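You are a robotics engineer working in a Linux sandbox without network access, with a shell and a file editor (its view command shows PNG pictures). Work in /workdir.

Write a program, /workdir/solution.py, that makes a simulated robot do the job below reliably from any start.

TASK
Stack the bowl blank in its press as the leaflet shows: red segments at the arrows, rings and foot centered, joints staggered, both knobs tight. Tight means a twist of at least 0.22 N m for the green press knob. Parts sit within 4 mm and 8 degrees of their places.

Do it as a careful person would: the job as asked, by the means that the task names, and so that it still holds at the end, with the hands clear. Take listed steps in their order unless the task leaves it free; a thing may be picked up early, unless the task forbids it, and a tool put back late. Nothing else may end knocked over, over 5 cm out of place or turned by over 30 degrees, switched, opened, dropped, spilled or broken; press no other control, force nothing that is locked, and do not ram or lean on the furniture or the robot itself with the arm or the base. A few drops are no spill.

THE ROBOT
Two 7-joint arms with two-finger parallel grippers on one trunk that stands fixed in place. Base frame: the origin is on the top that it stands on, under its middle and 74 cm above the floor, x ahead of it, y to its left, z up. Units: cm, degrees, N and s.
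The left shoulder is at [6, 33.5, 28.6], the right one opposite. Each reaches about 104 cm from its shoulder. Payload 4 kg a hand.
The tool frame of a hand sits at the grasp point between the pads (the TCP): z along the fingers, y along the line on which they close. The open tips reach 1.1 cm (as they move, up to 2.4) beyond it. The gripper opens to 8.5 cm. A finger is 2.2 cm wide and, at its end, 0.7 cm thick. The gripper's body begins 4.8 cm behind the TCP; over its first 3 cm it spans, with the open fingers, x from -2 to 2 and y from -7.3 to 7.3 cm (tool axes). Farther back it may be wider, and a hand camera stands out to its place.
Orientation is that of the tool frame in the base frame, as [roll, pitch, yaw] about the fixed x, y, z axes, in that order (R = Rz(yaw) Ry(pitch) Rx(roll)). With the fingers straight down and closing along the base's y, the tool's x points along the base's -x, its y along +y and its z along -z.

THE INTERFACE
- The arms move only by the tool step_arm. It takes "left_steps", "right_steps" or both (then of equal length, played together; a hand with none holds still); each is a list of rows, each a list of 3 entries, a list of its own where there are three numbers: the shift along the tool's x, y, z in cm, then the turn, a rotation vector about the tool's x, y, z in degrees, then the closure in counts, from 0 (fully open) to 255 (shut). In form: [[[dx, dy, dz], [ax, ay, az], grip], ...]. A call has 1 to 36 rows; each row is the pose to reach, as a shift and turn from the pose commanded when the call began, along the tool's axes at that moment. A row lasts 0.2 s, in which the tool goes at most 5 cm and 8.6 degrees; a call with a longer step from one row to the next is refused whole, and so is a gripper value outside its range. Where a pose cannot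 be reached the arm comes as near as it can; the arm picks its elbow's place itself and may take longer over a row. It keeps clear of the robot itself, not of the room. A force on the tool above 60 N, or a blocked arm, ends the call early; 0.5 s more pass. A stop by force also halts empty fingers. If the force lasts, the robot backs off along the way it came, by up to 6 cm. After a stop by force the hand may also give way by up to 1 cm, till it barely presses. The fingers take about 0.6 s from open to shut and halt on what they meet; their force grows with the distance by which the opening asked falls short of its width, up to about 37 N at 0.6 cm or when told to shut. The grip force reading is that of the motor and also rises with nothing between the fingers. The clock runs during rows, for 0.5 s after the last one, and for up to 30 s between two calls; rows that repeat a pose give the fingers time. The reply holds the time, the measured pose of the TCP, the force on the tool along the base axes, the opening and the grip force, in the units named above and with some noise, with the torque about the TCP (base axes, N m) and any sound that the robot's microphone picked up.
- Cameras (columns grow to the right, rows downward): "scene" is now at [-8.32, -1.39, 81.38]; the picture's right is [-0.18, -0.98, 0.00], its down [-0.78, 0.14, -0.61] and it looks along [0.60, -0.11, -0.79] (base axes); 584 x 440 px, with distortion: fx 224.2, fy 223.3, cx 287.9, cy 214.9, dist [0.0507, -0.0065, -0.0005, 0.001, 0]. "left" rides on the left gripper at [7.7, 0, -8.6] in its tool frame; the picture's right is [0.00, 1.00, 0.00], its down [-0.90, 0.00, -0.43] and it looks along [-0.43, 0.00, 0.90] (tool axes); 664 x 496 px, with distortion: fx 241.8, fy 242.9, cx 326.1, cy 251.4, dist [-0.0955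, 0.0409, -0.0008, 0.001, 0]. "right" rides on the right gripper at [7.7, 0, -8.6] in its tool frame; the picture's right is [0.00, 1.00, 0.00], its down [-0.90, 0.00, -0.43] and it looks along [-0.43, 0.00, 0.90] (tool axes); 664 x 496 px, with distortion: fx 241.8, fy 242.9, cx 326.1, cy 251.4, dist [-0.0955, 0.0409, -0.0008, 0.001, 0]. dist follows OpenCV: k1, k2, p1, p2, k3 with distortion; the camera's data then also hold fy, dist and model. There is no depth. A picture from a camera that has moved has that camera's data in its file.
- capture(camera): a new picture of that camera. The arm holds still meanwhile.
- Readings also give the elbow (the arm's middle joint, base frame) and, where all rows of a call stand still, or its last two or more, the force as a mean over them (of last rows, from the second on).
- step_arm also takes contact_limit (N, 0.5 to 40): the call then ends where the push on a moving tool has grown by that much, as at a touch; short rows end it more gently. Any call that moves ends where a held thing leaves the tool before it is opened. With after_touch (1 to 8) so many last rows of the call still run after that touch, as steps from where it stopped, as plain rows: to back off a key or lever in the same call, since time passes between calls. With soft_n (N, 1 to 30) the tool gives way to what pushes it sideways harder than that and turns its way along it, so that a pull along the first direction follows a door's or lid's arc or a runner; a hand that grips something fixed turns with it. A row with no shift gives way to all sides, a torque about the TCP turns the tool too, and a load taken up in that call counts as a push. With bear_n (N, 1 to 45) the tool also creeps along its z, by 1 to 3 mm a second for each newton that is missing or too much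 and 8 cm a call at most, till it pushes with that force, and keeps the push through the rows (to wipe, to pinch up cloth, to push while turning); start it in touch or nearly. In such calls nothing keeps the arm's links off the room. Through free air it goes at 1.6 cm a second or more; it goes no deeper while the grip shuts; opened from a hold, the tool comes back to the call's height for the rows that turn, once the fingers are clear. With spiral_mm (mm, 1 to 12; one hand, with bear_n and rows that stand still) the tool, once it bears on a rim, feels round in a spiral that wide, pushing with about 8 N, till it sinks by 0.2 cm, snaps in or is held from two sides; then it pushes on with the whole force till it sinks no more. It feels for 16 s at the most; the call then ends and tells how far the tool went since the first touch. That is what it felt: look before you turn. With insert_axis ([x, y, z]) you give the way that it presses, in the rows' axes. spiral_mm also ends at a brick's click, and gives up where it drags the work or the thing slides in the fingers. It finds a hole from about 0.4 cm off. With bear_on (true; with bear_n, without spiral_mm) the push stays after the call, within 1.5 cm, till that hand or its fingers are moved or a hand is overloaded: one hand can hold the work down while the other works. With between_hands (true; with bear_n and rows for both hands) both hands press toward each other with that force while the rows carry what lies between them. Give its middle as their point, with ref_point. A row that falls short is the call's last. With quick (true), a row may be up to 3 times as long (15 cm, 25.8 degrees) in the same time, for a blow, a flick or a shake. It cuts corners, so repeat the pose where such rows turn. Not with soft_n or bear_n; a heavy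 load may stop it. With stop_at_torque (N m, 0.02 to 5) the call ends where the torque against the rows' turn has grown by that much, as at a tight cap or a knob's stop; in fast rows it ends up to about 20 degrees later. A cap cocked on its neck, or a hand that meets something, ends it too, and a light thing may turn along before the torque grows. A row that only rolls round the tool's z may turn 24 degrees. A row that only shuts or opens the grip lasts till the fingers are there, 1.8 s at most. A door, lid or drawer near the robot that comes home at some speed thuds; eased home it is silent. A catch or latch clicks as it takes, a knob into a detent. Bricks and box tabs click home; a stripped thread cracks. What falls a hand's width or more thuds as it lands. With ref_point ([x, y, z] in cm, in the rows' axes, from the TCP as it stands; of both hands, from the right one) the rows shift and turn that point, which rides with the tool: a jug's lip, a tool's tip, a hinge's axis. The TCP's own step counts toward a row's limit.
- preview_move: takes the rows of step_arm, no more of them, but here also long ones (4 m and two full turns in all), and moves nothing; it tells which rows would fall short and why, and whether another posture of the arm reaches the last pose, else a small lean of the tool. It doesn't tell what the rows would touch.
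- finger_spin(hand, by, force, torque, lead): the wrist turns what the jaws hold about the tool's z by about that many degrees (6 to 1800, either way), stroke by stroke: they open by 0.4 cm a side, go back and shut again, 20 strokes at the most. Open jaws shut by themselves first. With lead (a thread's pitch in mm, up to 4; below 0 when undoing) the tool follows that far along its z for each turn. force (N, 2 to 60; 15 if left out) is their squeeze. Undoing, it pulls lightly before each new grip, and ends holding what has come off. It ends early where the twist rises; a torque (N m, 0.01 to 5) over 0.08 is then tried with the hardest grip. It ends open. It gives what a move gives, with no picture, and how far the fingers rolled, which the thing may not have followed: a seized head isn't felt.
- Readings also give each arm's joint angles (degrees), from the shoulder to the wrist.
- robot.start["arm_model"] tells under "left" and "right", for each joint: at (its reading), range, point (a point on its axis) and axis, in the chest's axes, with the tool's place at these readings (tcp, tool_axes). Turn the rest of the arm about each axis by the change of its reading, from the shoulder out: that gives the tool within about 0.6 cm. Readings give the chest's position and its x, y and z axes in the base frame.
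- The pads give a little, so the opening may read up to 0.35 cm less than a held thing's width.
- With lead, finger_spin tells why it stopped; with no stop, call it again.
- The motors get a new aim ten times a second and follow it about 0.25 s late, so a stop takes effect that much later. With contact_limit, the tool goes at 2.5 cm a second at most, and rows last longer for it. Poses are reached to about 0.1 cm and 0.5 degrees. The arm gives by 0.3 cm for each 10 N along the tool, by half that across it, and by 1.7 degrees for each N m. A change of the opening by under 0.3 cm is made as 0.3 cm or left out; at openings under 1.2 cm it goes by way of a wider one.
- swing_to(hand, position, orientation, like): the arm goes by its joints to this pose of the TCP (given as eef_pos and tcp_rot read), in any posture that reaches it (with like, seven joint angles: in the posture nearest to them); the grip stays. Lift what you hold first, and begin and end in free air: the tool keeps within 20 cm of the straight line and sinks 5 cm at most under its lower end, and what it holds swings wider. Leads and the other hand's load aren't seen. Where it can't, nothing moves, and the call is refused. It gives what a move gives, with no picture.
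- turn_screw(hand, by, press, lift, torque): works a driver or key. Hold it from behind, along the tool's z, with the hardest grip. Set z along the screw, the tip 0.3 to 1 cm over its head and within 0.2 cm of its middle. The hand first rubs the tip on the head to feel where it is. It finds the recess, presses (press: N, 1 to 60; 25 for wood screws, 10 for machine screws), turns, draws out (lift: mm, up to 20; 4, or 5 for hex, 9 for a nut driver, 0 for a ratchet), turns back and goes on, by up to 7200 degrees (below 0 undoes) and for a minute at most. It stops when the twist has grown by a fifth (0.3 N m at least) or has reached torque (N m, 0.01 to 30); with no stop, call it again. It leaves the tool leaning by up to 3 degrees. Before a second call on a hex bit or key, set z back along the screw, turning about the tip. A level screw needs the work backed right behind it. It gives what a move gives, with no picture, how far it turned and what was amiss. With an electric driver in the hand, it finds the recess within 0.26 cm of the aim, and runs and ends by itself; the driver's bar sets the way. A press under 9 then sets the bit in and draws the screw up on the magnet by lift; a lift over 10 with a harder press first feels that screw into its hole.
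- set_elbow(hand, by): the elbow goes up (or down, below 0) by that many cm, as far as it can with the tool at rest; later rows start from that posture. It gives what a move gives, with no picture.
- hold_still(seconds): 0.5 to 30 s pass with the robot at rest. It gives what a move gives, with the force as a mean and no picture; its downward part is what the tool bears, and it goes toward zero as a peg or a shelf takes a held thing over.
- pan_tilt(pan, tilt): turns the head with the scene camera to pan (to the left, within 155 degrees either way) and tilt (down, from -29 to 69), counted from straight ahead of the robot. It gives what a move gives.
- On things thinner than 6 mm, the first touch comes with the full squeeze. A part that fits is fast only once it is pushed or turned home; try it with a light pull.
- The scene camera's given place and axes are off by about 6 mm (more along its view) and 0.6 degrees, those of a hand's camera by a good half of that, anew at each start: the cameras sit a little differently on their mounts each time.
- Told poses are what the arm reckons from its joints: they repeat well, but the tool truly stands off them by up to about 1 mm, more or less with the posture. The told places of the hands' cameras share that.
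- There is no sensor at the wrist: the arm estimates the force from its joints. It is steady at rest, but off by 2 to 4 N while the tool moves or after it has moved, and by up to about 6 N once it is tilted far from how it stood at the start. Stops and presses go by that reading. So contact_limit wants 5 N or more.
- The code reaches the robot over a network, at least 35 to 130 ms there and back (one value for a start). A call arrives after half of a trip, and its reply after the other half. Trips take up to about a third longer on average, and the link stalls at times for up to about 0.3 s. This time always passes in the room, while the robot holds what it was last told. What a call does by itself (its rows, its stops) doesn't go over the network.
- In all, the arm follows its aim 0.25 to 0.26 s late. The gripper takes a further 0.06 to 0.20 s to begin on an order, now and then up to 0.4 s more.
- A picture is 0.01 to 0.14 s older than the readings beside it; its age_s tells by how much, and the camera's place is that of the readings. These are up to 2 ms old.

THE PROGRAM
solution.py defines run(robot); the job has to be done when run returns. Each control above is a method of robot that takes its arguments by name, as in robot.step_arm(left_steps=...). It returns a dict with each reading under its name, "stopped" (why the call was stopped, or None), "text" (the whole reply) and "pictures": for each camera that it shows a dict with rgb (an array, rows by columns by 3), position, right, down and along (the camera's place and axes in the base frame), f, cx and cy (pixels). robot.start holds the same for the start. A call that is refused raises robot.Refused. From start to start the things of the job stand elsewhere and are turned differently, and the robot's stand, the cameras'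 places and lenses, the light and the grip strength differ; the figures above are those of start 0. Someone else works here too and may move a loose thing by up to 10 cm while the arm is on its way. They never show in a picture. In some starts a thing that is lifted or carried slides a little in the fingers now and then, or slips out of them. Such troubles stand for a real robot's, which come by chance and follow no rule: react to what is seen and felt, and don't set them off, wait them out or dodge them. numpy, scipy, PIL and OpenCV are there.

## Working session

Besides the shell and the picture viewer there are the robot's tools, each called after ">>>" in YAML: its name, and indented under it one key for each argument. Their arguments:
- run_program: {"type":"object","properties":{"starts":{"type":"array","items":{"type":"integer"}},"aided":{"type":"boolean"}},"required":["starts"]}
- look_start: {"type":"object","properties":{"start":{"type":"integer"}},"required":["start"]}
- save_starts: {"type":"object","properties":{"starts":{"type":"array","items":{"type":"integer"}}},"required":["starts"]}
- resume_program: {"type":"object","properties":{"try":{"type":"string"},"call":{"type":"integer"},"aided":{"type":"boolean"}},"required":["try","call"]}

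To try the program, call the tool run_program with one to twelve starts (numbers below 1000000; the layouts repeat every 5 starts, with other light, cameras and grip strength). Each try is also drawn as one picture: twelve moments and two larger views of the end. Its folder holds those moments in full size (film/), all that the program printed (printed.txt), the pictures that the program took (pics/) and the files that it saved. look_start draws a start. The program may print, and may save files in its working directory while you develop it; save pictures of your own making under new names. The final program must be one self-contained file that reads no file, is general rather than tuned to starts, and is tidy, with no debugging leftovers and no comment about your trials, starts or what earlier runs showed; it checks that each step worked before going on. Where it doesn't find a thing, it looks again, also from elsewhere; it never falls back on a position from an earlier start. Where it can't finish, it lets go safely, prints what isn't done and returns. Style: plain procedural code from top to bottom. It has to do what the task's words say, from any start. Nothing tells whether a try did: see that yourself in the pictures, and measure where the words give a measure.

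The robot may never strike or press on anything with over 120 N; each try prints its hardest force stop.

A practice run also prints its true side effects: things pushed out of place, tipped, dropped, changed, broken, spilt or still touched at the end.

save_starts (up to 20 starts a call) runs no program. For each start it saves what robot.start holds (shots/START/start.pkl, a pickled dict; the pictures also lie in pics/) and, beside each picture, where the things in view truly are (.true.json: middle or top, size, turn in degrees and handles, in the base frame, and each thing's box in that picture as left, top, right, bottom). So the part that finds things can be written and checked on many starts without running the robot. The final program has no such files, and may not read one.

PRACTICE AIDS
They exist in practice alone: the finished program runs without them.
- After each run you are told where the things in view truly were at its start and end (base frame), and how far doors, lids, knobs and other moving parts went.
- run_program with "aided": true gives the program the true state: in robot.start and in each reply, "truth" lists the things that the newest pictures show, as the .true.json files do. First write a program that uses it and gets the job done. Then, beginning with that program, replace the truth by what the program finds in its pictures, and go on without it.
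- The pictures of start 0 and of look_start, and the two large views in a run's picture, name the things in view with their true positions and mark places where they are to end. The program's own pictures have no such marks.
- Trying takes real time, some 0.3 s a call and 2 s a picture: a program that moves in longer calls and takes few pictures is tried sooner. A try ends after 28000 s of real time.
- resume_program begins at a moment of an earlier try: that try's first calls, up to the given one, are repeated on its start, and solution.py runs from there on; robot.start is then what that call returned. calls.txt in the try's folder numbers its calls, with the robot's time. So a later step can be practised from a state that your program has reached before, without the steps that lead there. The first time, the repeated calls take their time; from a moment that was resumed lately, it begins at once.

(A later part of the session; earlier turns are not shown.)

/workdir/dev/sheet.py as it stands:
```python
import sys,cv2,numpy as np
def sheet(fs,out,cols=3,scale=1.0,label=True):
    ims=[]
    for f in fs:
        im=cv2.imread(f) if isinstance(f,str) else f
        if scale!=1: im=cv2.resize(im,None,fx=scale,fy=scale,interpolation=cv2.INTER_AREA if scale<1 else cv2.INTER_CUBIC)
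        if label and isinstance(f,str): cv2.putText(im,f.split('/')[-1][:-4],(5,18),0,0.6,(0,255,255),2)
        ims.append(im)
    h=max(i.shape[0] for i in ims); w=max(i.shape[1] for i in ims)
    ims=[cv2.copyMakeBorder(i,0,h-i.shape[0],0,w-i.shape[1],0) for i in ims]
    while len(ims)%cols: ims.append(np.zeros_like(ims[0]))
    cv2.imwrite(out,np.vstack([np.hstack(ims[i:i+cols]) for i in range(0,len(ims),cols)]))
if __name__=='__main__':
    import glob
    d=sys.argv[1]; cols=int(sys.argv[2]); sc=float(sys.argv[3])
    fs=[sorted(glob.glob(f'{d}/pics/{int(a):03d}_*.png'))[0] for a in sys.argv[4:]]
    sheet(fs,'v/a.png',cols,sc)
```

```bash
cd /workdir && cat src/b_vision.py
```

```text
# ---------------------------------------------------------------- seeing

# What the program knows as it goes; run() fills it.
state = {}


def make_view(hand, picture, width):
    told = pose(picture["position"])
    told[:3, :3] = Rotation.from_matrix(np.array([picture[axis] for axis in ("right", "down", "along")]).T).as_matrix()
    return dict(hand=hand, told=told, image=np.asarray(picture["rgb"], np.float32), width=round(width, 1),
                lens=(picture["f"], picture.get("fy", picture["f"]), picture["cx"], picture["cy"]),
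                dist=picture.get("dist", np.zeros(5)), tool=told @ inverse(state["camera on tool"].get(hand, np.eye(4))))


def camera_of(view):
    return view["told"] @ state["mount"][view["hand"]]


def project(view, points, camera=None):
    """Pixels of points in the base frame; points outside the field of view land far off the picture."""
    camera = camera_of(view) if camera is None else camera
    local = (points - camera[:3, 3]) @ camera[:3, :3]
    depth = np.maximum(local[..., 2], 1e-3)
    x, y = np.clip(local[..., 0] / depth, -3, 3), np.clip(local[..., 1] / depth, -3, 3)
    k1, k2, p1, p2, k3 = view["dist"]
    r2 = x * x + y * y
    radial = 1 + np.minimum(r2, 4) * (k1 + np.minimum(r2, 4) * (k2 + np.minimum(r2, 4) * k3))
    fx, fy, cx, cy = view["lens"]
    return np.stack([fx * (x * radial + 2 * p1 * x * y + p2 * (r2 + 2 * x * x)) + cx,
                     fy * (y * radial + 2 * p2 * x * y + p1 * (r2 + 2 * y * y)) + cy], -1)


def sample(image, pixels):
    pixels = np.asarray(pixels, np.float32)
    return cv2.remap(image, pixels[..., 0], pixels[..., 1], cv2.INTER_CUBIC, borderMode=cv2.BORDER_REPLICATE)


def shadowed(points, eye, place, solids, grow):
    """Which points the solids at this place hide from the eye."""
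    to_local = inverse(place)
    points, eye = mapped(to_local, points), mapped(to_local, eye)
    result = np.zeros(len(points), bool)
    for planes in solids:
        start = points @ planes[:, :3].T + planes[:, 3] - grow
        rate = eye @ planes[:, :3].T + planes[:, 3] - grow - start
        cross = -start / np.where(np.abs(rate) < 1e-9, 1e-9, rate)
        result |= np.where(rate < 0, cross, 0).max(1).clip(0) < np.where(rate >= 0, cross, 1).min(1).clip(None, 1)
    return result


def in_sight(view, points, others=()):
    """Which points are in the picture and hidden neither by the hand nor by the other things."""
    pixels = project(view, points)
    height, width = view["image"].shape[:2]
    seen = (pixels > 5).all(1) & (pixels < (width - 6, height - 6)).all(1)
    eye = camera_of(view)[:3, 3]
    blockers = [(view["tool"], hand_solids(view["width"])[:-1], 0.15)]
    blockers += [(place, SHAPES[kind]["solids"], 0.08) for kind, place in others]
    for place, solids, grow in blockers:
        seen[seen] = ~shadowed(points[seen], eye, place, solids, grow)
    return seen


def visible_edges(view, kind, place, others=()):
    """The edge samples of a thing that the view should show. A wall seen very flat shows only its lower edge."""
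    edges, eye = SHAPES[kind]["edges"], camera_of(view)[:3, 3]
    sight = mapped(inverse(place), eye) - edges[:, :3]
    distance = np.linalg.norm(sight, axis=1)
    facing = (sight * edges[:, 6:9]).sum(1) / distance
    wall_pixels = facing * np.abs(edges[:, 9] * sight[:, 2]) / distance ** 2 * view["lens"][0]
    shown = np.where(edges[:, 9] > 0, facing > 0, (wall_pixels <= 0) | (wall_pixels > 2))
    edges = edges[shown & (np.abs((sight * edges[:, 3:6]).sum(1)) < 0.93 * distance)]
    points = mapped(place, edges[:, :3])
    return edges[in_sight(view, points, others) & ~shadowed(points, eye, place, SHAPES[kind]["solids"], -0.02)]


def match_edges(view, place, edges, reach):
    """For edge samples: the model point, the nearby edge pixel across it, and the edge's normal."""
    if not len(edges):
        return np.zeros((0, 3)), np.zeros((0, 2)), np.zeros((0, 2))
    pixels = project(view, mapped(place, edges[:, :3]))
    along = project(view, mapped(place, edges[:, :3] + 0.01 * edges[:, 3:6])) - pixels
    along /= np.linalg.norm(along, axis=1)[:, None] + 1e-12
    across = along[:, ::-1] * (1, -1)
    steps = np.arange(-reach - 1, reach + 1.01, 0.25)
    profile = sum(sample(view["image"], (pixels + side * along)[:, None] + steps[:, None] * across[:, None])
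                  for side in (-1, 0, 1)) / 3
    slope, steps = np.linalg.norm(profile[:, 4:] - profile[:, :-4], axis=2), steps[3:-3]
    before, here, after = slope[:, :-2], slope[:, 1:-1], slope[:, 2:]
    worth = np.where((here >= before) & (here > after), np.sqrt(here) * np.exp(-1.4 * (steps / reach) ** 2), 0)
    rows, best = np.arange(len(edges)), worth.argmax(1)
    before, here, after = before[rows, best], here[rows, best], after[rows, best]
    offset = steps[best] + 0.125 * (before - after) / np.minimum(before - 2 * here + after, -1e-6)
    found = (worth.max(1) > 0) & (here > 5)
    return edges[found, :3], (pixels + offset[:, None] * across)[found], across[found]


def edge_errors(view, place, matches, camera=None):
    points, pixels, across = matches
    return ((project(view, mapped(place, points), camera) - pixels) * across).sum(1)


def improved(errors, values, slack, reach):
    """A few robust Gauss-Newton steps; the values are drawn toward zero as their slack tells."""
    for _ in range(3):
        now = errors(values)
        slopes = np.array([errors(values + 1e-3 * step) - now for step in np.eye(len(values))]).T / 1e-3
        weighted = slopes.T / (1 + (now / max(0.3, reach / 4)) ** 2)
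        values = values - np.linalg.solve(weighted @ slopes + np.diag(slack ** -2.0), weighted @ now + values / slack ** 2)
    return values


RESTING = np.array([2, 2, 0.1, 0.3, 0.3, 20])
NEAR, FAR = (3, 2, 1.5), (6, 4, 3, 2, 1.5)


def fit(kind, place, views, slack=RESTING, others=(), reaches=FAR):
    """Fits a thing's edges to the views. Gives its pose and the share of its edges that were found.

    The slack tells how far it may shift along and turn about its own axes.
    """
    def moved(change):
        return place @ pose(change[:3], change[3:])

    values = np.zeros(6)
    for reach in reaches:
        edges = [visible_edges(view, kind, moved(values), others) for view in views]
        matches = [match_edges(view, moved(values), rows, reach) for view, rows in zip(views, edges)]

        def errors(trial):
            return np.concatenate([edge_errors(view, moved(trial), m) for view, m in zip(views, matches)])

        values = improved(errors, values, slack, reach)
    expected = max(sum(len(rows) for rows in edges), 0.2 * len(SHAPES[kind]["edges"]))
    return moved(values), (np.abs(errors(values)) < 0.7).sum() / expected


def calibrate(views, press):
    """Finds how the camera of these views sits on its mount, together with the pose of the press."""
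    hand = views[0]["hand"]
    slack = np.array([0.5] * 6 + [2, 2, 0.03, 0.03, 0.03, 5] + [0.03] * 6 * len(views))
    values = np.zeros(len(slack))
    for reach in (10, 8, 6, 5, 4, 3, 2, 1.5, 1.5):
        now = nudged(press, values[6:12])
        matches = [match_edges(view, now, visible_edges(view, "press", now), reach) for view in views]

        def errors(trial):
            mount, place = pose(trial[:3], trial[3:6]), nudged(press, trial[6:12])
            return np.concatenate([edge_errors(view, place, m, nudged(view["told"] @ mount, wobble))
                                   for view, m, wobble in zip(views, matches, trial[12:].reshape(-1, 6))])

        values = improved(errors, values, slack, reach)
        state["mount"][hand] = pose(values[:3], values[3:6])
    return nudged(press, values[6:12]), (np.abs(errors(values)) < 0.7).mean()


def shade(rgb):
    logs = np.log(np.maximum(rgb, 0) + 4)
    return np.stack([logs[..., 0] - logs[..., 1], logs[..., 2] - logs[..., 1], logs[..., 1]], -1)


def colour_at(view, points, others=()):
    points = points[in_sight(view, points, others)]
    if not len(points):
        return np.full(3, np.nan)
    return np.median(shade(sample(cv2.blur(view["image"], (3, 3)), project(view, points)[None])[0]), 0) - state["tint"][view["hand"]]


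def colour_miss(kind, colour):
    """How far a colour is from that of the kind, in steps of its usual spread. Glare bleaches it."""
    red, blue, green = SHAPES[kind]["colour"]
    brighter = colour[..., 2] - np.log(green + 4)
    fade, vivid = np.exp(-0.85 * np.maximum(brighter, 0)), np.hypot(red, blue)
    return np.sqrt(((colour[..., 0] - red * fade) / (0.035 + 0.09 * vivid)) ** 2
                   + ((colour[..., 1] - blue * fade) / (0.05 + 0.1 * vivid)) ** 2 + (brighter / 0.3) ** 2)


def candidates(view, kind, floor, centre, radius, count):
    """Level poses of a kind on this floor whose outline and colour match the view best."""
    shape, cell = SHAPES[kind], 0.15
    outline, face = shape["outline"], shape["face"]
    border = int(np.linalg.norm(outline[:, :2], axis=1).max() / cell) + 2
    size = 2 * int(radius / cell) + 1
    line = (np.arange(size + 2 * border) - border - size // 2) * cell
    xs, ys = np.meshgrid(centre[0] + line, centre[1] + line, indexing="ij")
    ground = np.stack([xs, ys, np.full(xs.shape, floor + outline[0, 2])], -1)
    plan = cv2.GaussianBlur(sample(view["image"], project(view, ground)), (0, 0), 0.8)
    coarse = ground[::4, ::4]
    seen = in_sight(view, coarse.reshape(-1, 3)).reshape(coarse.shape[:2])
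    seen = cv2.erode(seen.repeat(4, 0).repeat(4, 1).astype(np.uint8), np.ones((7, 7)))[:len(xs), :len(xs)] > 0
    d_x, d_y = np.gradient(plan, axis=(0, 1))
    edge_maps = []
    for angle in np.arange(12) * np.pi / 12:
        across = np.linalg.norm(np.sin(angle) * d_x - np.cos(angle) * d_y, axis=2)
        along = np.linalg.norm(np.cos(angle) * d_x + np.sin(angle) * d_y, axis=2)
        strength = np.maximum(across - along, 0)
        edge_maps.append(np.where(seen, strength / (strength + 6), 0.25).astype(np.float32))
    miss = colour_miss(kind, shade(plan) - state["tint"][view["hand"]])
    colour_map = np.where(seen, 1 / (1 + (miss / 3.5) ** 4), 0.3).astype(np.float32)

    def window(image, point):
        i, j = np.round(point[:2] / cell).astype(int) + border
        return image[i:i + size, j:j + size]

    best, best_yaw = np.zeros((size, size), np.float32), np.zeros((size, size))
    for yaw in np.arange(0, shape["period"], shape["yaw_step"]):
        turn = level(0, 0, 0, yaw)
        bins = np.round((np.degrees(np.arctan2(outline[:, 4], outline[:, 3])) + yaw) / 15).astype(int) % 12
        score = sum(window(edge_maps[b], point) for b, point in zip(bins, mapped(turn, outline[:, :3]))) / len(outline)
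        score *= sum(window(colour_map, point) for point in mapped(turn, face)) / len(face)
        best_yaw[score > best] = yaw
        best = np.maximum(best, score)
    found = []
    while len(found) < count and best.max() > 0.2:
        i, j = np.unravel_index(best.argmax(), best.shape)
        found.append(level(xs[i + border, j + border], ys[i + border, j + border], floor, best_yaw[i, j]))
        cv2.circle(best, (int(j), int(i)), int(1.5 / cell), 0, -1)
    return found
```

```bash
cd /workdir && cat src/c_motion.py
```

```text
# ---------------------------------------------------------------- moving

HANDS = ("right", "left")
UPPER_ARM, FOREARM, WRIST_BACK = 42.0, 31.4, 30.9
TRAVEL_Z, WIDE = 20.0, 8.5


def call(control, **arguments):
    reply = getattr(state["robot"], control)(**arguments)
    state["readings"].update(reply)
    state["calls"] = state.get("calls", 0) + 1  #D
    return reply


def reading(hand, name):
    return np.array(state["readings"][f"{hand}_{name}"], float)


def measured(hand):
    tool = pose(reading(hand, "eef_pos"))
    tool[:3, :3] = Rotation.from_euler("xyz", reading(hand, "tcp_rot"), degrees=True).as_matrix()
    return tool


def look(hand):
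    view = make_view(hand, call("capture", camera=hand)["pictures"][hand], float(reading(hand, "width")))
    state["views"] = state["views"][-9:] + [view]
    log("look", hand, state["calls"], view["width"])  #D
    return view


def pointing(position, yaw, tilt=0.0):
    """Fingers down with the camera's side toward yaw; tilt leans the wrist away from the camera."""
    return pose(position, (0, 0, yaw)) @ pose(turn=(0, -tilt, 0)) @ pose(turn=(180, 0, 0))


def heading(tool):
    return np.degrees(np.arctan2(tool[0, 1], -tool[1, 1]))


def arm_line(hand, tool):
    """From the shoulder to the wrist."""
    return mapped(tool, (0, 0, -WRIST_BACK)) - state["shoulder"][hand]


def high_elbow(hand, tool):
    """From the shoulder to the elbow, when the elbow is as high as it can be."""
    line = arm_line(hand, tool)
    length = np.linalg.norm(line)
    bend = np.arccos(np.clip((length ** 2 + UPPER_ARM ** 2 - FOREARM ** 2) / (2 * length * UPPER_ARM), -1, 1))
    rise = bend + np.arcsin(line[2] / length)
    return UPPER_ARM * np.r_[np.cos(rise) * line[:2] / np.linalg.norm(line[:2]), np.sin(rise)]


def bearing(hand, tool):
    line = arm_line(hand, tool)
    return np.degrees(np.arctan2(line[1], line[0]))


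def roll_change(hand, start, goal, turn):
    """About how far the wrist's last joint turns on the way."""
    return (1 if hand == "right" else -1) * (turn - wrapped(bearing(hand, goal) - bearing(hand, start)))


def between(start, goal, turn=None, stride=4.0, swing=8.4):
    """Poses along the straight way, turning by turn about the vertical (the short way if left out)."""
    turn = wrapped(heading(goal) - heading(start)) if turn is None else turn
    rest = turn_of(inverse(start) @ level(0, 0, 0, -turn) @ goal)
    count = int(np.ceil(max(apart(start, goal) / stride, (abs(turn) + np.linalg.norm(rest)) / swing, 1)))
    poses = []
    for share in np.arange(1, count + 1) / count:
        poses.append(level(0, 0, 0, share * turn) @ start @ pose(turn=share * rest))
        poses[-1][:3, 3] = start[:3, 3] + share * (goal[:3, 3] - start[:3, 3])
    return poses


def route(hand, start, goal, roll, height=TRAVEL_Z, **pace):
    """Up, across and down, turning where the arm is freest. Gives the poses and the wrist's roll after them."""
    short = wrapped(heading(goal) - heading(start))
    turn = min((short, short - 360, short + 360), key=lambda t: abs(roll + roll_change(hand, start, goal, t)))
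    first, last = (raised(tool, max(height, tool[2, 3])) for tool in (start, goal))
    way = np.linspace(first[:3, 3], last[:3, 3], 9)
    spot = min(way, key=lambda point: abs(np.linalg.norm(point[:2] - state["shoulder"][hand][:2]) - 47))
    before, after = shifted(first, spot - way[0]), shifted(last, spot - way[-1])
    legs = ((start, first, 0), (first, before, 0), (before, after, turn), (after, last, 0), (last, goal, 0))
    poses = [tool for leg in legs if leg[2] or not np.allclose(*leg[:2]) for tool in between(*leg, **pace)] or [goal]
    return poses, roll + roll_change(hand, start, goal, turn)


def rows_for(hand, poses):
    origin, counts = inverse(state["aim"][hand]), int(np.clip(round((8.48 - state["opening"][hand]) * 30), 0, 255))
    return {f"{hand}_steps": [[(origin @ tool)[:3, 3].tolist(), turn_of(origin @ tool).tolist(), counts] for tool in poses]}


def forget_aim(hand):
    state["aim"][hand], state["aim readings"][hand] = measured(hand), 1


def follow(hand, poses, touching=False, **options):
    """Runs the poses and keeps track of the pose last commanded. Tells whether the hand got there."""
    while poses:
        turns = [np.linalg.norm(turn_of(inverse(state["aim"][hand]) @ tool)) for tool in poses[:36]]
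        count = next((i for i, turn in enumerate(turns) if turn > 165), len(turns))
        reply = call("step_arm", **rows_for(hand, poses[:count]), **options)
        aim, poses = poses[count - 1], poses[count:]
        error = np.r_[measured(hand)[:3, 3] - aim[:3, 3], turn_of(measured(hand) @ inverse(aim))]
        log("  move", hand[0], aim[:3, 3], "h%.0f" % heading(aim), "err", error, "F", reading(hand, "contact_force"), "w", reading(hand, "width"), "j", reading(hand, "joint angles").round(), "el", reading(hand, "elbow")[2], options or "", reply["stopped"] or "", extra(reply))  #D
        if reply["stopped"] or not touching and (np.linalg.norm(error[:3]) > 0.4 or np.linalg.norm(error[3:]) > 2):
            forget_aim(hand)
            return False
        if not touching:
            state["aim readings"][hand] = min(state["aim readings"][hand] + 1, 8)
            aim = nudged(aim, error / state["aim readings"][hand])
        state["aim"][hand] = aim
    return True


def move(hand, goal, stride=4.0, **options):
    return follow(hand, between(state["aim"][hand], goal, stride=stride), **options)


def set_opening(hand, width):
    state["opening"][hand] = width
    follow(hand, [state["aim"][hand]], touching=True)


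def lift_elbow(hand):
    """Keeps the elbow high, clear of what stands on the bench."""
    sag = state["shoulder"][hand][2] + high_elbow(hand, state["aim"][hand])[2] - reading(hand, "elbow")[2]
    if sag > 5:
        reply = call("set_elbow", hand=hand, by=float(sag - 1))
        log("  elbow", hand, sag, reading(hand, "elbow"), measured(hand)[:3, 3] - state["aim"][hand][:3, 3], extra(reply))  #D
        state["aim readings"][hand] = 1


def in_reach(hand, goals):
    start, roll, poses = state["aim"][hand], reading(hand, "joint angles")[6], []
    for goal in goals:
        leg, roll = route(hand, start, goal, roll, stride=100, swing=90)
        start, poses = goal, poses + leg
    text = call("preview_move", **rows_for(hand, poses))["text"]
    if "fall short" in text: log("  preview", text[:300])  #D
    return "fall short" not in text


def park(hand):
    """Takes the hand out to its own side and, there, unwinds the arm's joints."""
    if hand in state["parked"]:
        return
    shoulder = state["shoulder"][hand]
    outward = np.sign(shoulder[1])
    spot = pointing((shoulder[0] + 45, shoulder[1] + 12 * outward, 32), 15 * outward)
    if not travel(hand, spot) or np.abs(reading(hand, "joint angles")[[0, 2, 4]]).max() > 45:
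        move(hand, raised(state["aim"][hand], spot[2, 3]))
        try:
            call("swing_to", hand=hand, position=spot[:3, 3].tolist(), like=[0, 20, 0, 80, 0, 80, 0],
                 orientation=Rotation.from_matrix(spot[:3, :3]).as_euler("xyz", degrees=True).tolist())
            log("  swing", hand, reading(hand, "joint angles"), extra(state["readings"]))  #D
        except state["robot"].Refused as refusal:
            print(f"The {hand} arm stays as it is: {refusal}")
        forget_aim(hand)
    state["parked"].add(hand)


def make_room(hand):
    """Sends the other hand out of the way."""
    park(HANDS[1 - HANDS.index(hand)])
    state["parked"].discard(hand)


def travel(hand, goal, height=TRAVEL_Z):
    poses, _ = route(hand, state["aim"][hand], goal, reading(hand, "joint angles")[6], height)
    arrived = follow(hand, poses)
    if arrived:
        lift_elbow(hand)
    return arrived


def strain(hand, tool):
    """How awkward the pose is for this arm; 100 or more is out of its reach."""
    line, elbow = arm_line(hand, tool), high_elbow(hand, tool)
    length = np.linalg.norm(line)
    forward = np.degrees(np.arcsin(elbow[:2] @ line[:2] / np.linalg.norm(line[:2]) / UPPER_ARM))
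    wrist_bend = np.degrees(np.arccos(np.clip((line - elbow) @ tool[:3, 2] / FOREARM, -1, 1)))
    roll = abs(wrapped(heading(tool) - bearing(hand, tool)))
    return (100 * (not 25.3 < length < 71.5 or wrist_bend > 114) + 0.4 * max(0, 33 - length, length - 63)
            + 0.2 * max(0, 10 - forward) + 0.15 * max(0, wrist_bend - 95) + 0.06 * max(0, roll - 135))


def crowding(tool, width, things):
    """How tight it is for the hand among the things; 100 or more means that it would touch one."""
    points = np.vstack([mapped(place, np.vstack([SHAPES[kind]["edges"][:, :3], SHAPES[kind]["face"],
                                                 SHAPES[kind].get("spikes", np.zeros((0, 3)))]))
                        for kind, place in things])
    points = mapped(inverse(tool), points)
    points = np.vstack([points[np.linalg.norm(points, axis=1) < 20], (50, 50, 50)])
    gaps = [(points @ planes[:, :3].T + planes[:, 3]).max(1).min() for planes in hand_solids(round(width, 1))]
    return 100 * (min(gaps[:2]) < 0.1 or min(gaps[2:]) < 0.25) + 4 * max(0, 1.3 - min(gaps[2:]))
```

```bash
cd /workdir && cat src/d_find.py
```

```text
# ---------------------------------------------------------------- finding the things

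GOOD_FIT = 0.78


def stacked():
    return [(kind, state["press"] @ place) for kind, place in state["stack"]]


def surroundings(without=None):
    loose = [(part["kind"], part["pose"]) for part in state["loose"] if part is not without]
    return [("press", state["press"])] + stacked() + loose


def overlapping(kind, place, other_kind, other_place):
    for (a, at), (b, bt) in (((kind, place), (other_kind, other_place)), ((other_kind, other_place), (kind, place))):
        core = np.vstack([SHAPES[a]["face"] * (1, 1, share) for share in (0.3, 0.8)])
        points = mapped(inverse(bt) @ at, core)
        if any(((points @ planes[:, :3].T + planes[:, 3]).max(1) < 0).any() for planes in SHAPES[b]["solids"]):
            return True
    return False


def views_round(centre, spread):
    """New views, two from each place: over a spot first, then over the ground round it."""
    for offset in [(0, 0), *polygon(6, spread)]:
        spot, options = centre[:2] + offset, []
        for hand in HANDS:
            outward = spot - state["shoulder"][hand][:2]
            yaw = np.degrees(np.arctan2(outward[1], outward[0]))
            for turn, tilt in ((0, 20), (70, 20), (-70, 20), (140, 20), (-140, 20), (0, 40)):
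                tool = pointing((*spot, TRAVEL_Z + 2), yaw + turn, tilt)
                options.append((strain(hand, tool) + 3 * (hand in state["parked"]) + 0.002 * abs(turn) + 0.02 * tilt, hand, tool))
        for cost, hand, tool in sorted(options, key=lambda option: option[0])[:3]:
            if cost < 8:
                make_room(hand)
                if in_reach(hand, [tool]) and travel(hand, tool):
                    look(hand)
                    move(hand, tool @ pose((0, 6, 0)))
                    look(hand)
                    yield state["views"][-2:]
                    break


def spot_in(view):
    """Where the view's middle meets the bench."""
    camera = camera_of(view)
    return camera[:3, 3] + camera[:3, 2] * camera[2, 3] / max(-camera[2, 2], 0.5)


def find_press(views):
    slack = np.array([2, 2, 1, 1, 1, 20])
    for view in views:
        fits = [fit("press", guess, [view], slack) for guess in candidates(view, "press", 0, spot_in(view), 40, 4)]
        if fits and max(share for _, share in fits) > 0.8:
            found = max(fits, key=lambda f: f[1])[0]
            return level(*found[:2, 3], 0, yaw_of(found))
    return None


def calibrate_hand(hand):
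    """Views the empty press from several sides to learn the camera's mount and its colour cast."""
    make_room(hand)
    centre, views = state["press"][:3, 3], []
    offset = centre - state["shoulder"][hand]
    bearing = np.degrees(np.arctan2(offset[1], offset[0]))
    order = np.sign(wrapped(heading(state["aim"][hand]) - bearing))
    for turn, tilt in ((110, 0), (40, 30), (-40, 0), (-110, 30)):
        if travel(hand, pointing((*centre[:2], TRAVEL_Z - 2), bearing + order * turn, tilt), TRAVEL_Z - 2):
            views.append(look(hand))
    for _ in range(2):
        press, share = calibrate(views, state["press"]) if len(views) > 2 else (None, 0)
        log("calibrated", hand, show(press), share, state["mount"][hand][:3, 3], turn_of(state["mount"][hand]))  #D
        if share > 0.85:
            break
        state["mount"][hand] = np.eye(4)
        return False
    state["press"] = press
    red, blue, green = SHAPES["press"]["colour"]
    colours = [colour_at(view, mapped(press, SHAPES["press"]["face"])) for view in views]
    state["tint"][hand] = state["tint"][hand] + np.nanmedian(colours, 0) - (red, blue, np.log(green + 4))
    log("tint", state["tint"][hand])  #D
    return True


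def arrow_angles(views):
    """The directions of the three arrows, in the frame of the press."""
    def redness(angle):
        points = mapped(state["press"] @ level(0, 0, FENCE_TOP, angle), [(3.1, 0.3, 0), (3.1, -0.3, 0), (3.8, 0, 0)])
        colours = np.array([colour_at(view, points) for view in views])
        return np.nanmean(colours[:, 0] + 0.5 * colours[:, 1])

    scores = np.array([redness(angle) for angle in range(0, 360, 30)])
    first = int(np.argmax(scores.reshape(3, 4).min(0)))
    log("arrows", scores, first * 30)  #D
    if scores[first::4].min() < np.median(scores) + 0.1:
        raise RuntimeError("the arrows of the press were not seen")
    return [30 * first + 120 * k for k in range(3)]


def note_colour(part, view):
    """Adds the view's evidence on which wood a segment is. Tells whether the colour suits the part."""
    colour = colour_at(view, mapped(part["pose"], SHAPES[part["kind"]]["face"]), surroundings(part))
    if np.isnan(colour).any():
        return False
    if part["kind"] in SEGMENTS:
        part["misses"] = part.get("misses", 0) + np.array([colour_miss(kind, colour) for kind in SEGMENTS]) ** 2
        part["kind"] = SEGMENTS[int(np.argmin(part["misses"]))]
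    return colour_miss(part["kind"], colour) < 4.5


def family(kind):
    return SEGMENTS if kind in SEGMENTS else (kind,)


def discover(view, kind, floors=(MAT_TOP,)):
    """Adds the parts of a kind that the view shows, and another view bears out, to the loose ones."""
    fixed = [("press", state["press"])] + stacked()
    guesses = [guess for floor in floors
               for guess in candidates(view, kind, floor, spot_in(view), 40, 14 if kind in SEGMENTS else 4)]
    fits = [fit(kind, guess, [view], others=fixed, reaches=NEAR) for guess in guesses
            if not any(overlapping(kind, guess, *thing) for thing in surroundings())]
    for place, share in sorted(fits, key=lambda f: -f[1]):
        if share < GOOD_FIT or any(overlapping(kind, place, *thing) for thing in surroundings()):
            continue
        witnesses = [other for other in state["views"] if well_seen(other, kind, place, fixed)]
        checks = [fit(kind, place, [other], np.array([0.2, 0.2, 0.1, 0.3, 0.3, 2]), fixed, NEAR) for other in witnesses]
        agreeing = [(other, at) for other, (at, share) in zip(witnesses, checks) if share > GOOD_FIT]
        eyes = np.array([camera_of(other)[:3, 3] for other, _ in agreeing])
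        if len(agreeing) >= max(2, 0.5 * len(witnesses)) and np.linalg.norm(np.ptp(eyes, axis=0)) > 4:
            _, place = min(agreeing, key=lambda pair: apart(camera_of(pair[0]), place))
            part = dict(kind=kind, pose=settled(place))
            if np.mean([note_colour(part, other) for other, _ in agreeing]) >= 0.5:
                state["loose"].append(part)
                log("found", part["kind"], show(place), np.array([c[1] for c in checks]))  #D


def settled(place):
    """A fitted pose set level and onto the nearest floor."""
    floor = min((0, MAT_TOP, BOARD_TOP, FENCE_TOP), key=lambda z: abs(z - place[2, 3]))
    return level(*place[:2, 3], floor if abs(floor - place[2, 3]) < 0.3 else place[2, 3], yaw_of(place))


def well_seen(view, kind, place, others):
    return in_sight(view, mapped(place, SHAPES[kind]["outline"][:, :3]), others).mean() > 0.6


def loose(kind):
    return [part for part in state["loose"] if part["kind"] == kind]


def survey(kind, wanted, near=None):
    """Looks for parts of a kind until enough are known: in the latest views, then from other places."""
    for view in state["views"][::-1]:
        if len(loose(kind)) < wanted:
            discover(view, kind)
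    if len(loose(kind)) >= wanted:
        return
    known = [part["pose"][:3, 3] for part in state["loose"] if part["kind"] in family(kind)]
    centre = near if near is not None else np.mean(known, 0) if known else state["press"][:3, 3]
    for views in views_round(centre, 14):
        discover(views[0], kind, (MAT_TOP, 0))
        if len(loose(kind)) >= wanted:
            return


def refit_press(view, held=()):
    """Updates the pose of the press from the view. Gives the pose as this very view has it."""
    others = stacked() + list(held)
    press, share = fit("press", state["press"], [view], np.array([1, 1, 0.1, 0.3, 0.3, 5]), others)
    log("press", show(press), "%.2f" % share)  #D
    if share < 0.6:
        raise RuntimeError("the press is not where it was")
    state["press"] = level(*press[:2, 3], 0, yaw_of(press))
    return press
```

```bash
cd /workdir && cat src/e_task.py; cat src/z_debug.py; cat dev/build.py dev/resume.py
```

```text
# ---------------------------------------------------------------- picking and placing

def grip_spec(kind):
    """Where a kind is held: the point on its top, the width there, how deep the tips go, the tilts to try."""
    if kind in SEGMENTS:
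        return dict(point=(0, 0, 2.2), width=2.4, depth=1.3, sides=(90, -90), tilts=(30, 20, 10, 0, 40), turns=[0])
    return {
        "large ring": dict(point=(5.9, 0, 1.8), width=2.6, depth=1.4, sides=(90, -90), tilts=(10, 0), turns=range(0, 360, 30)),
        "small ring": dict(point=(4.5, 0, 1.8), width=3.0, depth=1.4, sides=(90, -90), tilts=(10, 0), turns=range(0, 360, 30)),
        "foot": dict(point=(0, 0, 2.8), width=4.4, depth=1.25, sides=(0,), tilts=(10, 0, 20), turns=range(0, 360, 30)),
        "bar": dict(point=(0, 0, 2.2), width=3.6, depth=1.7, sides=(0,), tilts=(25, 35, 15), turns=(0, 180)),
        "knob": dict(point=(0, 0, 3.05), width=3.75, depth=1.4, sides=(0,), tilts=(0,), turns=range(0, 360, 60)),
    }[kind]


def grasp_on(kind, side, tilt):
    """The tool's pose in the frame of the part."""
    spec, lean = grip_spec(kind), np.radians(tilt)
    back = tip_length(spec["width"]) + (1.1 * np.sin(lean) - spec["depth"]) / np.cos(lean)
    return pointing(spec["point"], side, tilt) @ pose((0, 0, -back))


def ways(kind, place, things, play):
    """For each way to hold a part that sits at this place: the cost, and the best of its like-looking turns."""
    spec, result = grip_spec(kind), {}
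    for side in spec["sides"]:
        for tilt in spec["tilts"]:
            tools = {turn: place @ level(0, 0, 0, turn) @ grasp_on(kind, side, tilt) for turn in spec["turns"]}
            tight = {turn: crowding(tool, spec["width"] + play, things) for turn, tool in tools.items()}
            for hand in HANDS:
                result[hand, side, tilt] = min(
                    (tight[turn] + strain(hand, tool) + 0.5 * strain(hand, raised(tool, TRAVEL_Z))
                     + 0.002 * abs(wrapped(heading(tool) - heading(state["aim"][hand]))), turn)
                    for turn, tool in tools.items())
    return result


def plan(kind, seats):
    """Chooses a part, a seat, a hand and a grasp, leaving good choices for the other seats too."""
    parts, tilts = loose(kind), grip_spec(kind)["tilts"]
    picks = [ways(kind, part["pose"], surroundings(part), 1.4) for part in parts]
    puts = [ways(kind, state["press"] @ seat, surroundings(), 0.8) for seat in seats]
    options = [[sorted((pick[way][0] + put[way][0] + 0.5 * tilts.index(way[2]) + 2 * (way[0] in state["parked"]), way)
                       for way in pick) for put in puts] for pick in picks]
    pairs = sorted(zip(*linear_sum_assignment([[option[0][0] for option in row] for row in options])),
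                   key=lambda pair: -options[pair[0]][pair[1]][0][0])
    choices = [(cost + 0.7 * rank, i, j, way) for rank, (i, j) in enumerate(pairs)
               for cost, way in options[i][j] if cost < 100
               for cost in [cost - options[i][j][0][0]]]
    for attempt in range(2):
        for cost, i, j, way in sorted(choices)[:8]:
            hand, grasp = way[0], grasp_on(kind, *way[1:])
            place, seat = parts[i]["pose"] @ level(0, 0, 0, picks[i][way][1]), seats[j] @ level(0, 0, 0, puts[j][way][1])
            make_room(hand)
            if in_reach(hand, [place @ grasp, state["press"] @ seat @ grasp]):
                log("PLAN", kind, show(place), "seat", show(seat), way, "cost %.1f %.1f" % (picks[i][way][0], puts[j][way][0]))  #D
                parts[i]["pose"] = place
                return parts[i], j, seat, hand, grasp
        for hand in HANDS:
            park(hand)
    raise RuntimeError(f"no way was found to bring a {kind} to its place")


def drop_from(parts, part):
    parts[:] = [other for other in parts if other is not part]


def pick(hand, part, grasp):
    """Takes a loose part. Tells whether the hand now holds it."""
    kind = part["kind"]
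    spec = grip_spec(kind)
    state["opening"][hand] = spec["width"] + 1.4
    if not travel(hand, shifted(part["pose"] @ grasp, (0, 0, spec["depth"] + 2.5))):
        return False
    view = look(hand)
    place, share = fit(kind, part["pose"], [view], RESTING * (1, 1, 0.3, 1, 1, 1), surroundings(part))
    log("pick", kind, show(place), "%.2f" % share, "moved", place[:3, 3] - part["pose"][:3, 3])  #D
    if share < GOOD_FIT:
        drop_from(state["loose"], part)
        state["views"] = []
        return False
    part["pose"] = settled(place)
    if not note_colour(part, view) or part["kind"] != kind:
        return False
    goal = part["pose"] @ grasp
    follow(hand, between(state["aim"][hand], shifted(goal, (0, 0, spec["depth"] + 1))), touching=True)
    if not move(hand, goal, 0.5, contact_limit=10):
        move(hand, shifted(state["aim"][hand], (0, 0, 4)))
        return False
    set_opening(hand, spec["width"] - 0.8)
    drop_from(state["loose"], part)
    state["views"] = []
    if abs(reading(hand, "width") - spec["width"] + 0.1) > 0.45:
        set_opening(hand, spec["width"] + 1.4)
        move(hand, shifted(state["aim"][hand], (0, 0, 4)))
        return False
    state["held"][hand] = inverse(grasp)
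    return True


def fit_held(view, kind, expected):
    """The pose of the held part in the view. It can only have slid along the pads or turned between them."""
    closing = np.abs((inverse(expected) @ view["tool"])[:3, 1]) > 0.7
    firm = fit(kind, expected, [view], np.array([0.1, 0.1, 0.02, 0.3, 0.3, 0.7]), reaches=NEAR)
    if firm[1] > 0.8:
        return firm
    log("NOTE firm fit", kind, firm[1])  #D
    slack = np.r_[np.where(closing, 0.15, 0.3), np.where(closing, 3, 0.7)]
    return fit(kind, expected, [view], slack)


def sight_held(hand, kind):
    """Looks at the held part and at the press. Gives the pose of the press as that view has it."""
    view = look(hand)
    part, share = fit_held(view, kind, view["tool"] @ state["held"][hand])
    change = inverse(view["tool"] @ state["held"][hand]) @ part  #D
    log("held", kind, show(part), "%.2f" % share, "change", change[:3, 3], turn_of(change))  #D
    if share < 0.5:
        raise RuntimeError(f"the {kind} is not seen in the hand")
    state["held"][hand] = inverse(view["tool"]) @ part
    return refit_press(view, [(kind, part)]), view


def tool_for(hand, place):
    return place @ inverse(state["held"][hand])


def gap_above(hand, place):
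    return (measured(hand) @ state["held"][hand])[2, 3] - place[2, 3]


def lower(hand, place, start):
    """Lowers the held part from start cm above the place. Gives how far above it the part came to rest."""
    goal = tool_for(hand, place)
    move(hand, shifted(goal, (0, 0, start)), 0.6, touching=True)
    move(hand, shifted(goal, (0, 0, -0.12)), 0.15, touching=True, contact_limit=7)
    log("lowered: gap %.2f" % gap_above(hand, place))  #D
    return gap_above(hand, place)


def let_go(hand, width):
    set_opening(hand, width + 0.8)
    state["held"].pop(hand, None)
    move(hand, shifted(state["aim"][hand], (0, 0, 4)), 1.5)


def put_segment(hand, kind, seat, press):
    """Brings a held segment into the groove; between neighbours it comes in from outside, like a wedge."""
    wedged = kind == "pale segment"
    for radial, sideways in ((0, 0), (0.08, 0), (-0.08, 0), (0, 0.1), (0, -0.1), (0.16, 0), (-0.16, 0)):
        place = press @ seat @ pose((radial, sideways, 0))
        if wedged:
            outside = tool_for(hand, place @ pose((0.35, 0, 0)))
            move(hand, shifted(outside, (0, 0, 2.6)), touching=True)
            if not move(hand, shifted(outside, (0, 0, 0.9)), 0.3, touching=True, contact_limit=7):
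                continue
        if lower(hand, place, 0.9) < 0.25:
            return True
    return False


def put_flat(hand, kind, seat, press):
    return lower(hand, press @ seat, 0.4) < 0.25


def put_bar(hand, kind, seat, press):
    for along, across in ((0, 0), (0.12, 0), (-0.12, 0), (0, 0.12), (0, -0.12)):
        if lower(hand, press @ seat @ pose((along, across, 0)), ROD_TOP + 0.3 - seat[2, 3]) < 0.25:
            return True
    return False


def put_knob(hand, kind, seat, press):
    rod_tip = raised(press @ seat, ROD_TOP)
    move(hand, shifted(tool_for(hand, rod_tip), (0, 0, 0.3)))
    move(hand, shifted(tool_for(hand, rod_tip), (0, 0, -0.5)), 0.1, touching=True, contact_limit=5)
    log("knob touch", gap_above(hand, rod_tip))  #D
    for _ in range(3):
        reply = call("finger_spin", hand=hand, by=720, force=20, torque=0.05, lead=THREAD_MM)
        log(reply["text"])  #D
        forget_aim(hand)
        log("knob", gap_above(hand, rod_tip))  #D
        look(hand)
    return True


def hover_height(kind, seat):
    if kind in ("bar", "knob"):
        return ROD_TOP + 0.7 - seat[2, 3]
    return {"red segment": 1.3, "dark segment": 1.3, "pale segment": 2.8}.get(kind, 1.0)


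def install(kind, seats):
    """Brings one part of the kind to each of the seats, which are poses in the frame of the press."""
    seats, failures = list(seats), 0
    put = put_segment if kind in SEGMENTS else {"bar": put_bar, "knob": put_knob}.get(kind, put_flat)
    while seats:
        if failures > 6:
            raise RuntimeError(f"a {kind} could not be brought to its place")
        survey(kind, len(seats))
        if not loose(kind):
            raise RuntimeError(f"a {kind} was not found")
        part, index, seat, hand, grasp = plan(kind, seats)
        if not pick(hand, part, grasp):
            failures += 1
            continue
        above = raised(tool_for(hand, state["press"] @ seat), TRAVEL_Z + 1)
        if not travel(hand, above):
            raise RuntimeError("the hand did not get to the press")
        press, _ = sight_held(hand, kind)
        hover = shifted(tool_for(hand, press @ seat), (0, 0, hover_height(kind, seat)))
        follow(hand, between(state["aim"][hand], raised(hover, state["aim"][hand][2, 3]))
               + between(raised(hover, state["aim"][hand][2, 3]), hover, stride=3))
        press, _ = sight_held(hand, kind)
        if not put(hand, kind, seat, press):
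            raise RuntimeError(f"the {kind} does not go into its place")
        let_go(hand, grip_spec(kind)["width"])
        view = look(hand)
        press = refit_press(view, [(kind, press @ seat)])
        place, share = fit(kind, press @ seat, [view], np.array([0.5, 0.5, 0.3, 3, 3, 5]), [("press", press)] + stacked())
        error = inverse(press @ seat) @ place
        log("PLACED", kind, "%.2f" % share, "error", error[:3, 3], turn_of(error))  #D
        state["stack"].append((kind, seat))
        seats.pop(index)
        checkpoint()  #D


# ---------------------------------------------------------------- the job

def begin(robot):
    state.clear()
    state.update({"robot": robot, "readings": dict(robot.start), "views": [], "loose": [], "stack": [], "parked": set(),
                  "held": {}, "aim": {}, "aim readings": {}, "camera on tool": {}, "shoulder": {}, "mount": {},
                  "tint": {}, "opening": {}})
    for hand in HANDS:
        forget_aim(hand)
        picture = robot.start["pictures"][hand]
        state["shoulder"][hand] = np.array(robot.start["chest position"]) + robot.start["arm_model"][hand]["point"][1]
        state["camera on tool"][hand] = inverse(measured(hand)) @ make_view(hand, picture, WIDE)["told"]
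        state["mount"][hand], state["tint"][hand], state["opening"][hand] = np.eye(4), np.zeros(3), WIDE
        state["views"].append(make_view(hand, picture, WIDE))


def groove_seats(angles):
    return [level(0, 0, 0, angle) @ pose((GROOVE_RADIUS, 0, BOARD_TOP)) for angle in angles]


def run(robot):
    begin(robot)
    first_views = state["views"]
    state["press"] = find_press(first_views[::-1])
    for hand in ("left", "right"):
        if not calibrate_hand(hand):
            raise RuntimeError("the press could not be measured")
    arrows = np.array(arrow_angles(state["views"]))
    state["views"] = first_views + state["views"]
    for kind, count in (("knob", 2), ("foot", 1), ("large ring", 1), ("small ring", 1), ("bar", 1),
                        ("pale segment", 6), ("dark segment", 3), ("red segment", 3)):
        for view in state["views"][::-1]:
            if len(loose(kind)) < count:
                discover(view, kind)
    state["arrows"] = arrows  #D
    build(arrows)


def build(arrows):
    for kind, seats in (("red segment", groove_seats(arrows)),
                        ("dark segment", groove_seats(arrows + 60)),
                        ("pale segment", groove_seats(np.r_[arrows + 30, arrows + 90])),
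                        ("large ring", [level(0, 0, 4.3, 15)]),
                        ("small ring", [level(0, 0, 6.1)]),
                        ("foot", [level(0, 0, 7.9)]),
                        ("bar", [level(0, 0, 10.7)]),
                        ("knob", [level(x, 0, 12.9) for x in (-ROD_X, ROD_X)])):
        install(kind, [seat for seat in seats if all(apart(seat, place) > 1 for _, place in state["stack"])])


np.set_printoptions(suppress=True, precision=2, linewidth=250)
def log(*a):
    with open("log.txt", "a") as f: print("[%s %.0fs]" % (state.get("calls", 0), state["readings"].get("time", 0)), *a, file=f)
    if str(a[0])[:4] in ("PLAC", "NOTE"): print(*a)
def show(T): return None if T is None else '(%.2f %.2f %.2f | yaw %.1f lean %.1f)' % (*T[:3, 3], yaw_of(T), lean_of(T))
def extra(reply):
    return " | ".join(l for l in reply["text"].split("\n") if l and not l.startswith(("time", "left_", "right_", "chest", "head")) and "joints allow" not in l)
def checkpoint():
    import pickle
    pickle.dump({k: v for k, v in state.items() if k not in ("robot", "views", "readings")}, open("state_%03d.pkl" % state["calls"], "wb"))
import glob,sys,re
final=len(sys.argv)>1 and sys.argv[1]=='final'
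s=''.join(open(f).read() for f in sorted(glob.glob('/workdir/src/[a-e]_*.py')))
if final: s=''.join(l for l in s.splitlines(True) if not l.rstrip().endswith('#D'))
else: s+=open('/workdir/src/z_debug.py').read()
for f in sys.argv[1:]:
    if f.endswith('.py'): s+='\n\n'+open(f).read()
compile(s,'solution.py','exec'); open('/workdir/solution.py','w').write(s); print(len(s.splitlines()),'lines')
"""python3 dev/resume.py runs/DIR CALL [extra.py] : builds a solution.py that goes on from a checkpoint"""
import sys,base64,subprocess
d,n=sys.argv[1],int(sys.argv[2])
b=base64.b64encode(open(f'{d}/state_{n:03d}.pkl','rb').read()).decode()
body=open(sys.argv[3]).read() if len(sys.argv)>3 else 'def go_on():\n    build(state.get("arrows", np.array([30,150,270])))\n'
open('/tmp/res.py','w').write(f'''{body}
def run(robot):
    import pickle, base64
    state.update(pickle.loads(base64.b64decode("{b}")))
    state.update(robot=robot, views=[], readings={{}})
    call("hold_still", seconds=0.5)
    go_on()
''')
subprocess.run(['python3','dev/build.py','/tmp/res.py'])
```

```bash
cd /workdir && ls runs runs/009_start0 && tail -40 runs/009_start0/log.txt | cut -c1-330; tail -8 runs/009_start0/calls.txt; head -3 runs/009_start0/calls.txt; sed -n 243,250p runs/009_start0/calls.txt; cat dev/h.py
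```

```text
runs:
002_start1
003_start0
004_start0
005_start0
006_start0
007_start0
008_start0
009_start0

runs/009_start0:
calls.txt
film
film.png
log.txt
pics
printed.txt
solution.py
state_271.pkl
state_289.pkl
state_304.pkl
state_319.pkl
state_344.pkl
[328 574s]   move l [52.56  6.24 22.  ] h-24 err [ 0.04  0.08 -0.01  0.13  0.05  0.12] F [-1.7 -1.2 -0.4] w 5.2 j [ 23.  23. -11.  98.  11.  40. -16.] el 67.21   
[329 574s] look left 329 5.2
[329 574s] found bar (72.55 27.94 0.94 | yaw 131.7 lean 0.2) [0.81 0.96 0.94]
[330 574s] PLAN bar (72.55 27.94 0.90 | yaw -48.3 lean 0.0) seat (0.00 0.00 10.70 | yaw 0.0 lean 0.0) ('left', 0, 25) cost 0.0 0.1
[331 581s]   move l [72.28 28.24  8.16] h-48 err [ 0.08  0.05 -0.04 -0.21 -0.07 -0.1 ] F [-4.6 -2.1 -1.9] w 5.2 j [-20.  55. -28.  75.   4.  38.  51.] el 53.11   
[332 581s] look left 332 5.2
[332 581s] pick bar (72.61 27.92 0.90 | yaw -48.4 lean 0.0) 1.00 moved [ 0.06 -0.02  0.  ]
[333 582s]   move l [72.34 28.22  6.66] h-48 err [-0.03 -0.02  0.01 -0.13  0.    0.01] F [-4.1 -1.2 -0.9] w 5.2 j [-19.  56. -28.  76.   4.  36.  51.] el 52.3   
[334 584s]   move l [72.34 28.22  3.96] h-48 err [-0.01  0.07 -0.04 -0.2   0.07 -0.03] F [-2.2 -2.5 -1.2] w 5.2 j [-19.  59. -28.  76.   5.  34.  52.] el 50.79 {'contact_limit': 10}  
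[335 586s]   move l [72.34 28.23  3.96] h-48 err [ 0.    0.06 -0.03 -0.17  0.06 -0.03] F [-1.2 -0.6  2.3] w 3.6 j [-19.  59. -28.  76.   5.  34.  52.] el 50.81   
[336 592s]   move l [40.73  3.34 21.  ] h48 err [-0.03  0.02 -0.04 -0.2  -0.07 -0.06] F [-1.9 -2.3 -3.6] w 3.6 j [ 84.  33.  43.  94.   4.  62. -95.] el 63.6   
[337 592s] look left 337 3.6
[337 592s] held bar (41.02 3.72 17.90 | yaw 47.9 lean 0.1) 0.97 change [ 0.1  -0.07  0.  ] [ 0.03 -0.12  0.1 ]
[337 592s] press (40.99 3.60 -0.06 | yaw 47.8 lean 0.0) 0.81
[338 593s]   move l [40.61  3.3  17.8 ] h48 err [-0.01  0.07 -0.02 -0.11 -0.07  0.1 ] F [-1.6 -2.1 -3.6] w 3.6 j [ 83.  35.  42.  97.   3.  57. -96.] el 62.61   
[339 593s] look left 339 3.6
[339 593s] held bar (40.93 3.73 14.77 | yaw 47.9 lean 0.1) 0.97 change [ 0. -0.  0.] [-0.   -0.02  0.01]
[339 593s] press (41.02 3.63 -0.04 | yaw 47.9 lean 0.0) 0.85
[340 594s]   move l [40.63  3.31 17.42] h48 err [-0.01  0.05 -0.    0.   -0.07  0.1 ] F [-1.1 -0.1 -2. ] w 3.6 j [ 83.  36.  41.  97.   2.  57. -96.] el 62.5   
[341 600s]   move l [40.63  3.31 13.6 ] h48 err [ 0.04 -0.01  0.12  0.01 -0.2   0.06] F [-0.7 -0.2 -0.1] w 3.6 j [ 82.  39.  40.  99.   1.  52. -97.] el 60.91 {'contact_limit': 7}  
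[341 600s] lowered: gap -0.00
[342 601s]   move l [40.63  3.31 13.6 ] h48 err [ 0.03 -0.02 -0.01  0.01 -0.2   0.06] F [-1.2 -2.1 -2.4] w 4.44 j [ 82.  39.  40.  99.   1.  51. -97.] el 60.91   
[343 602s]   move l [40.63  3.31 17.6 ] h48 err [-0.03  0.06 -0.03 -0.05 -0.27  0.01] F [-1.9 -0.1 -3.3] w 4.44 j [ 83.  36.  41.  97.   3.  57. -96.] el 62.6   
[344 602s] look left 344 4.4
[344 602s] press (41.00 3.64 -0.04 | yaw 47.9 lean 0.0) 0.99
[344 602s] PLACED bar 0.96 error [-0.04  0.04  0.08] [-0.28 -0.16  0.07]
[346 610s]   move l [ 13.14 -13.67  22.  ] h-81 err [ 0.01 -0.   -0.05 -0.1  -0.01 -0.04] F [-1.4 -0.5 -0.6] w 4.44 j [ 65.  16. -20. 110.  11.  35. -10.] el 69.0   
[347 610s] look left 347 4.4
[348 611s]   move l [  7.21 -14.57  22.  ] h-81 err [ 0.04  0.03  0.07 -0.18 -0.12 -0.  ] F [-2.2 -1.4 -1. ] w 4.44 j [ 75.  17. -19. 109.  16.  36. -23.] el 68.87   
[349 611s] look left 349 4.4
[349 611s] found knob (7.61 -19.14 0.01 | yaw 44.5 lean 0.0) [0.93 0.97]
[349 611s] found knob (7.63 -19.12 0.86 | yaw 42.0 lean 0.0) [0.82 0.88]
[350 611s]   preview left hand would fall short: row 2, 3, 4 (row 2: the arm would meet the other arm; short by 2.0 cm and 0.0 degrees; another posture of the arm reaches the last pose)
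[351 611s]   preview left hand would fall short: row 2, 3, 4 (row 2: the arm would meet the other arm; short by 2.3 cm and 0.0 degrees; another posture of the arm reaches the last pose)
[352 620s]   move l [50.97 45.54 32.  ] h15 err [-0.03 -0.02  0.01 -0.12  0.07  0.1 ] F [-2.4 -1.8 -1.9] w 4.44 j [ 23.  32.  69.  78. -30.  89.  28.] el 63.8   
[353 621s]   move l [50.97 45.54 32.  ] h15 err [-0.03 -0.02  0.   -0.11  0.06 -0.01] F [-2.5 -1.7 -2. ] w 4.44 j [ 23.  32.  69.  78. -30.  89.  28.] el 63.78   
[354 624s]   swing left [-11.4  21.7   6.6  76.9  -2.3  81.5   2.6] 
[355 624s]   preview left hand would fall short: row 3, 4, 5 (row 3: the arm would meet the other arm; short by 1.7 cm and 0.0 degrees; another posture of the arm reaches the last pose)
[356 624s]   preview left hand would fall short: row 3, 4, 5 (row 3: the arm would meet the other arm; short by 1.8 cm and 0.0 degrees; another posture of the arm reaches the last pose)
[357 625s]   move l [50.97 45.54 32.  ] h15 err [ 0.1  -0.04 -0.03 -0.34 -0.3  -0.2 ] F [-3.7 -2.  -2.8] w 4.44 j [-12.  22.   6.  77.  -3.  81.   3.] el 67.71   
350 612.7 s preview_move
351 612.7 s preview_move
352 620.0 s step_arm
353 620.7 s step_arm
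354 624.3 s swing_to
355 624.3 s preview_move
356 624.4 s preview_move
357 625.4 s step_arm
1 7.2 s step_arm
2 8.8 s step_arm
3 11.8 s step_arm
243 435.4 s step_arm
244 436.6 s step_arm
245 436.7 s capture
246 437.8 s hold_still
247 443.6 s step_arm
248 443.7 s preview_move
249 444.7 s step_arm
250 445.4 s step_arm
import sys,glob,json,pickle,time,importlib,os
sys.path.insert(0,'/workdir/dev'); sys.path.insert(0,'/workdir')
import numpy as np, cv2
np.set_printoptions(suppress=True,precision=2,linewidth=200)
exec(''.join(open(f).read() for f in sorted(glob.glob('/workdir/src/[a-e]_*.py'))))
from sheet import sheet
from cam import load
def init(start):
    state.clear(); state.update({'camera on tool':{},'mount':{h:np.eye(4) for h in('left','right')},'tint':{h:np.zeros(3) for h in('left','right')}})
    for h in ('left','right'):
        T=pose(start[h+'_eef_pos']); T[:3,:3]=Rotation.from_euler('xyz',start[h+'_tcp_rot'],degrees=True).as_matrix()
        state['camera on tool'][h]=inverse(T)@make_view(h,start['pictures'][h],8.5)['told']
def shot(n):
    s=pickle.load(open(f'/workdir/shots/{n}/start.pkl','rb')); init(s)
    return s,json.load(open(f'/workdir/shots/{n}/pics/000_scene.true.json'))['things']
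def V(run,n,width=8.5):
    f=glob.glob(f'/workdir/runs/{run:03d}_*/pics/{n:03d}_*.png')[0]
    return make_view(f.split('_')[-1][:-4],load(f),width)
def log(*a): print(*a)
def draw(view,items,sc=2,others=(),hand=False,crop=None,held=False):
    im=cv2.resize(np.clip(view['image'][...,::-1],0,255).astype(np.uint8),None,fx=sc,fy=sc,interpolation=cv2.INTER_CUBIC)
    P=[]
    for kind,place in items:
        e=visible_edges(view,kind,place,others); uv=project(view,mapped(place,e[:,:3])); P.append(uv)
        for q in (uv+0.5)*sc-0.5: cv2.circle(im,tuple((q*16).astype(int).tolist()),int(12+3*sc),(255,0,255) if kind!='red segment' else (255,255,0),-1,cv2.LINE_AA,4)
    if hand:
        for c in hand_corners(view['width'])[:-2]:
            uv=project(view,mapped(view['tool'],c)); cv2.polylines(im,[cv2.convexHull(((uv+.5)*sc).astype(np.int32))],True,(0,255,0),1)
    if crop and P and len(np.vstack(P)):
        P=np.vstack(P); lo=np.maximum((P.min(0)-crop)*sc,0).astype(int); hi=((P.max(0)+crop)*sc).astype(int); im=im[lo[1]:hi[1],lo[0]:hi[0]]
    return im
def show(T): return '(%.2f %.2f %.2f | yaw %.1f lean %.1f)'%(*T[:3,3],yaw_of(T),lean_of(T))
SH=[0,1,2,3,4,6,7,8,9,10,11,12,13,14,17,18,19]
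```

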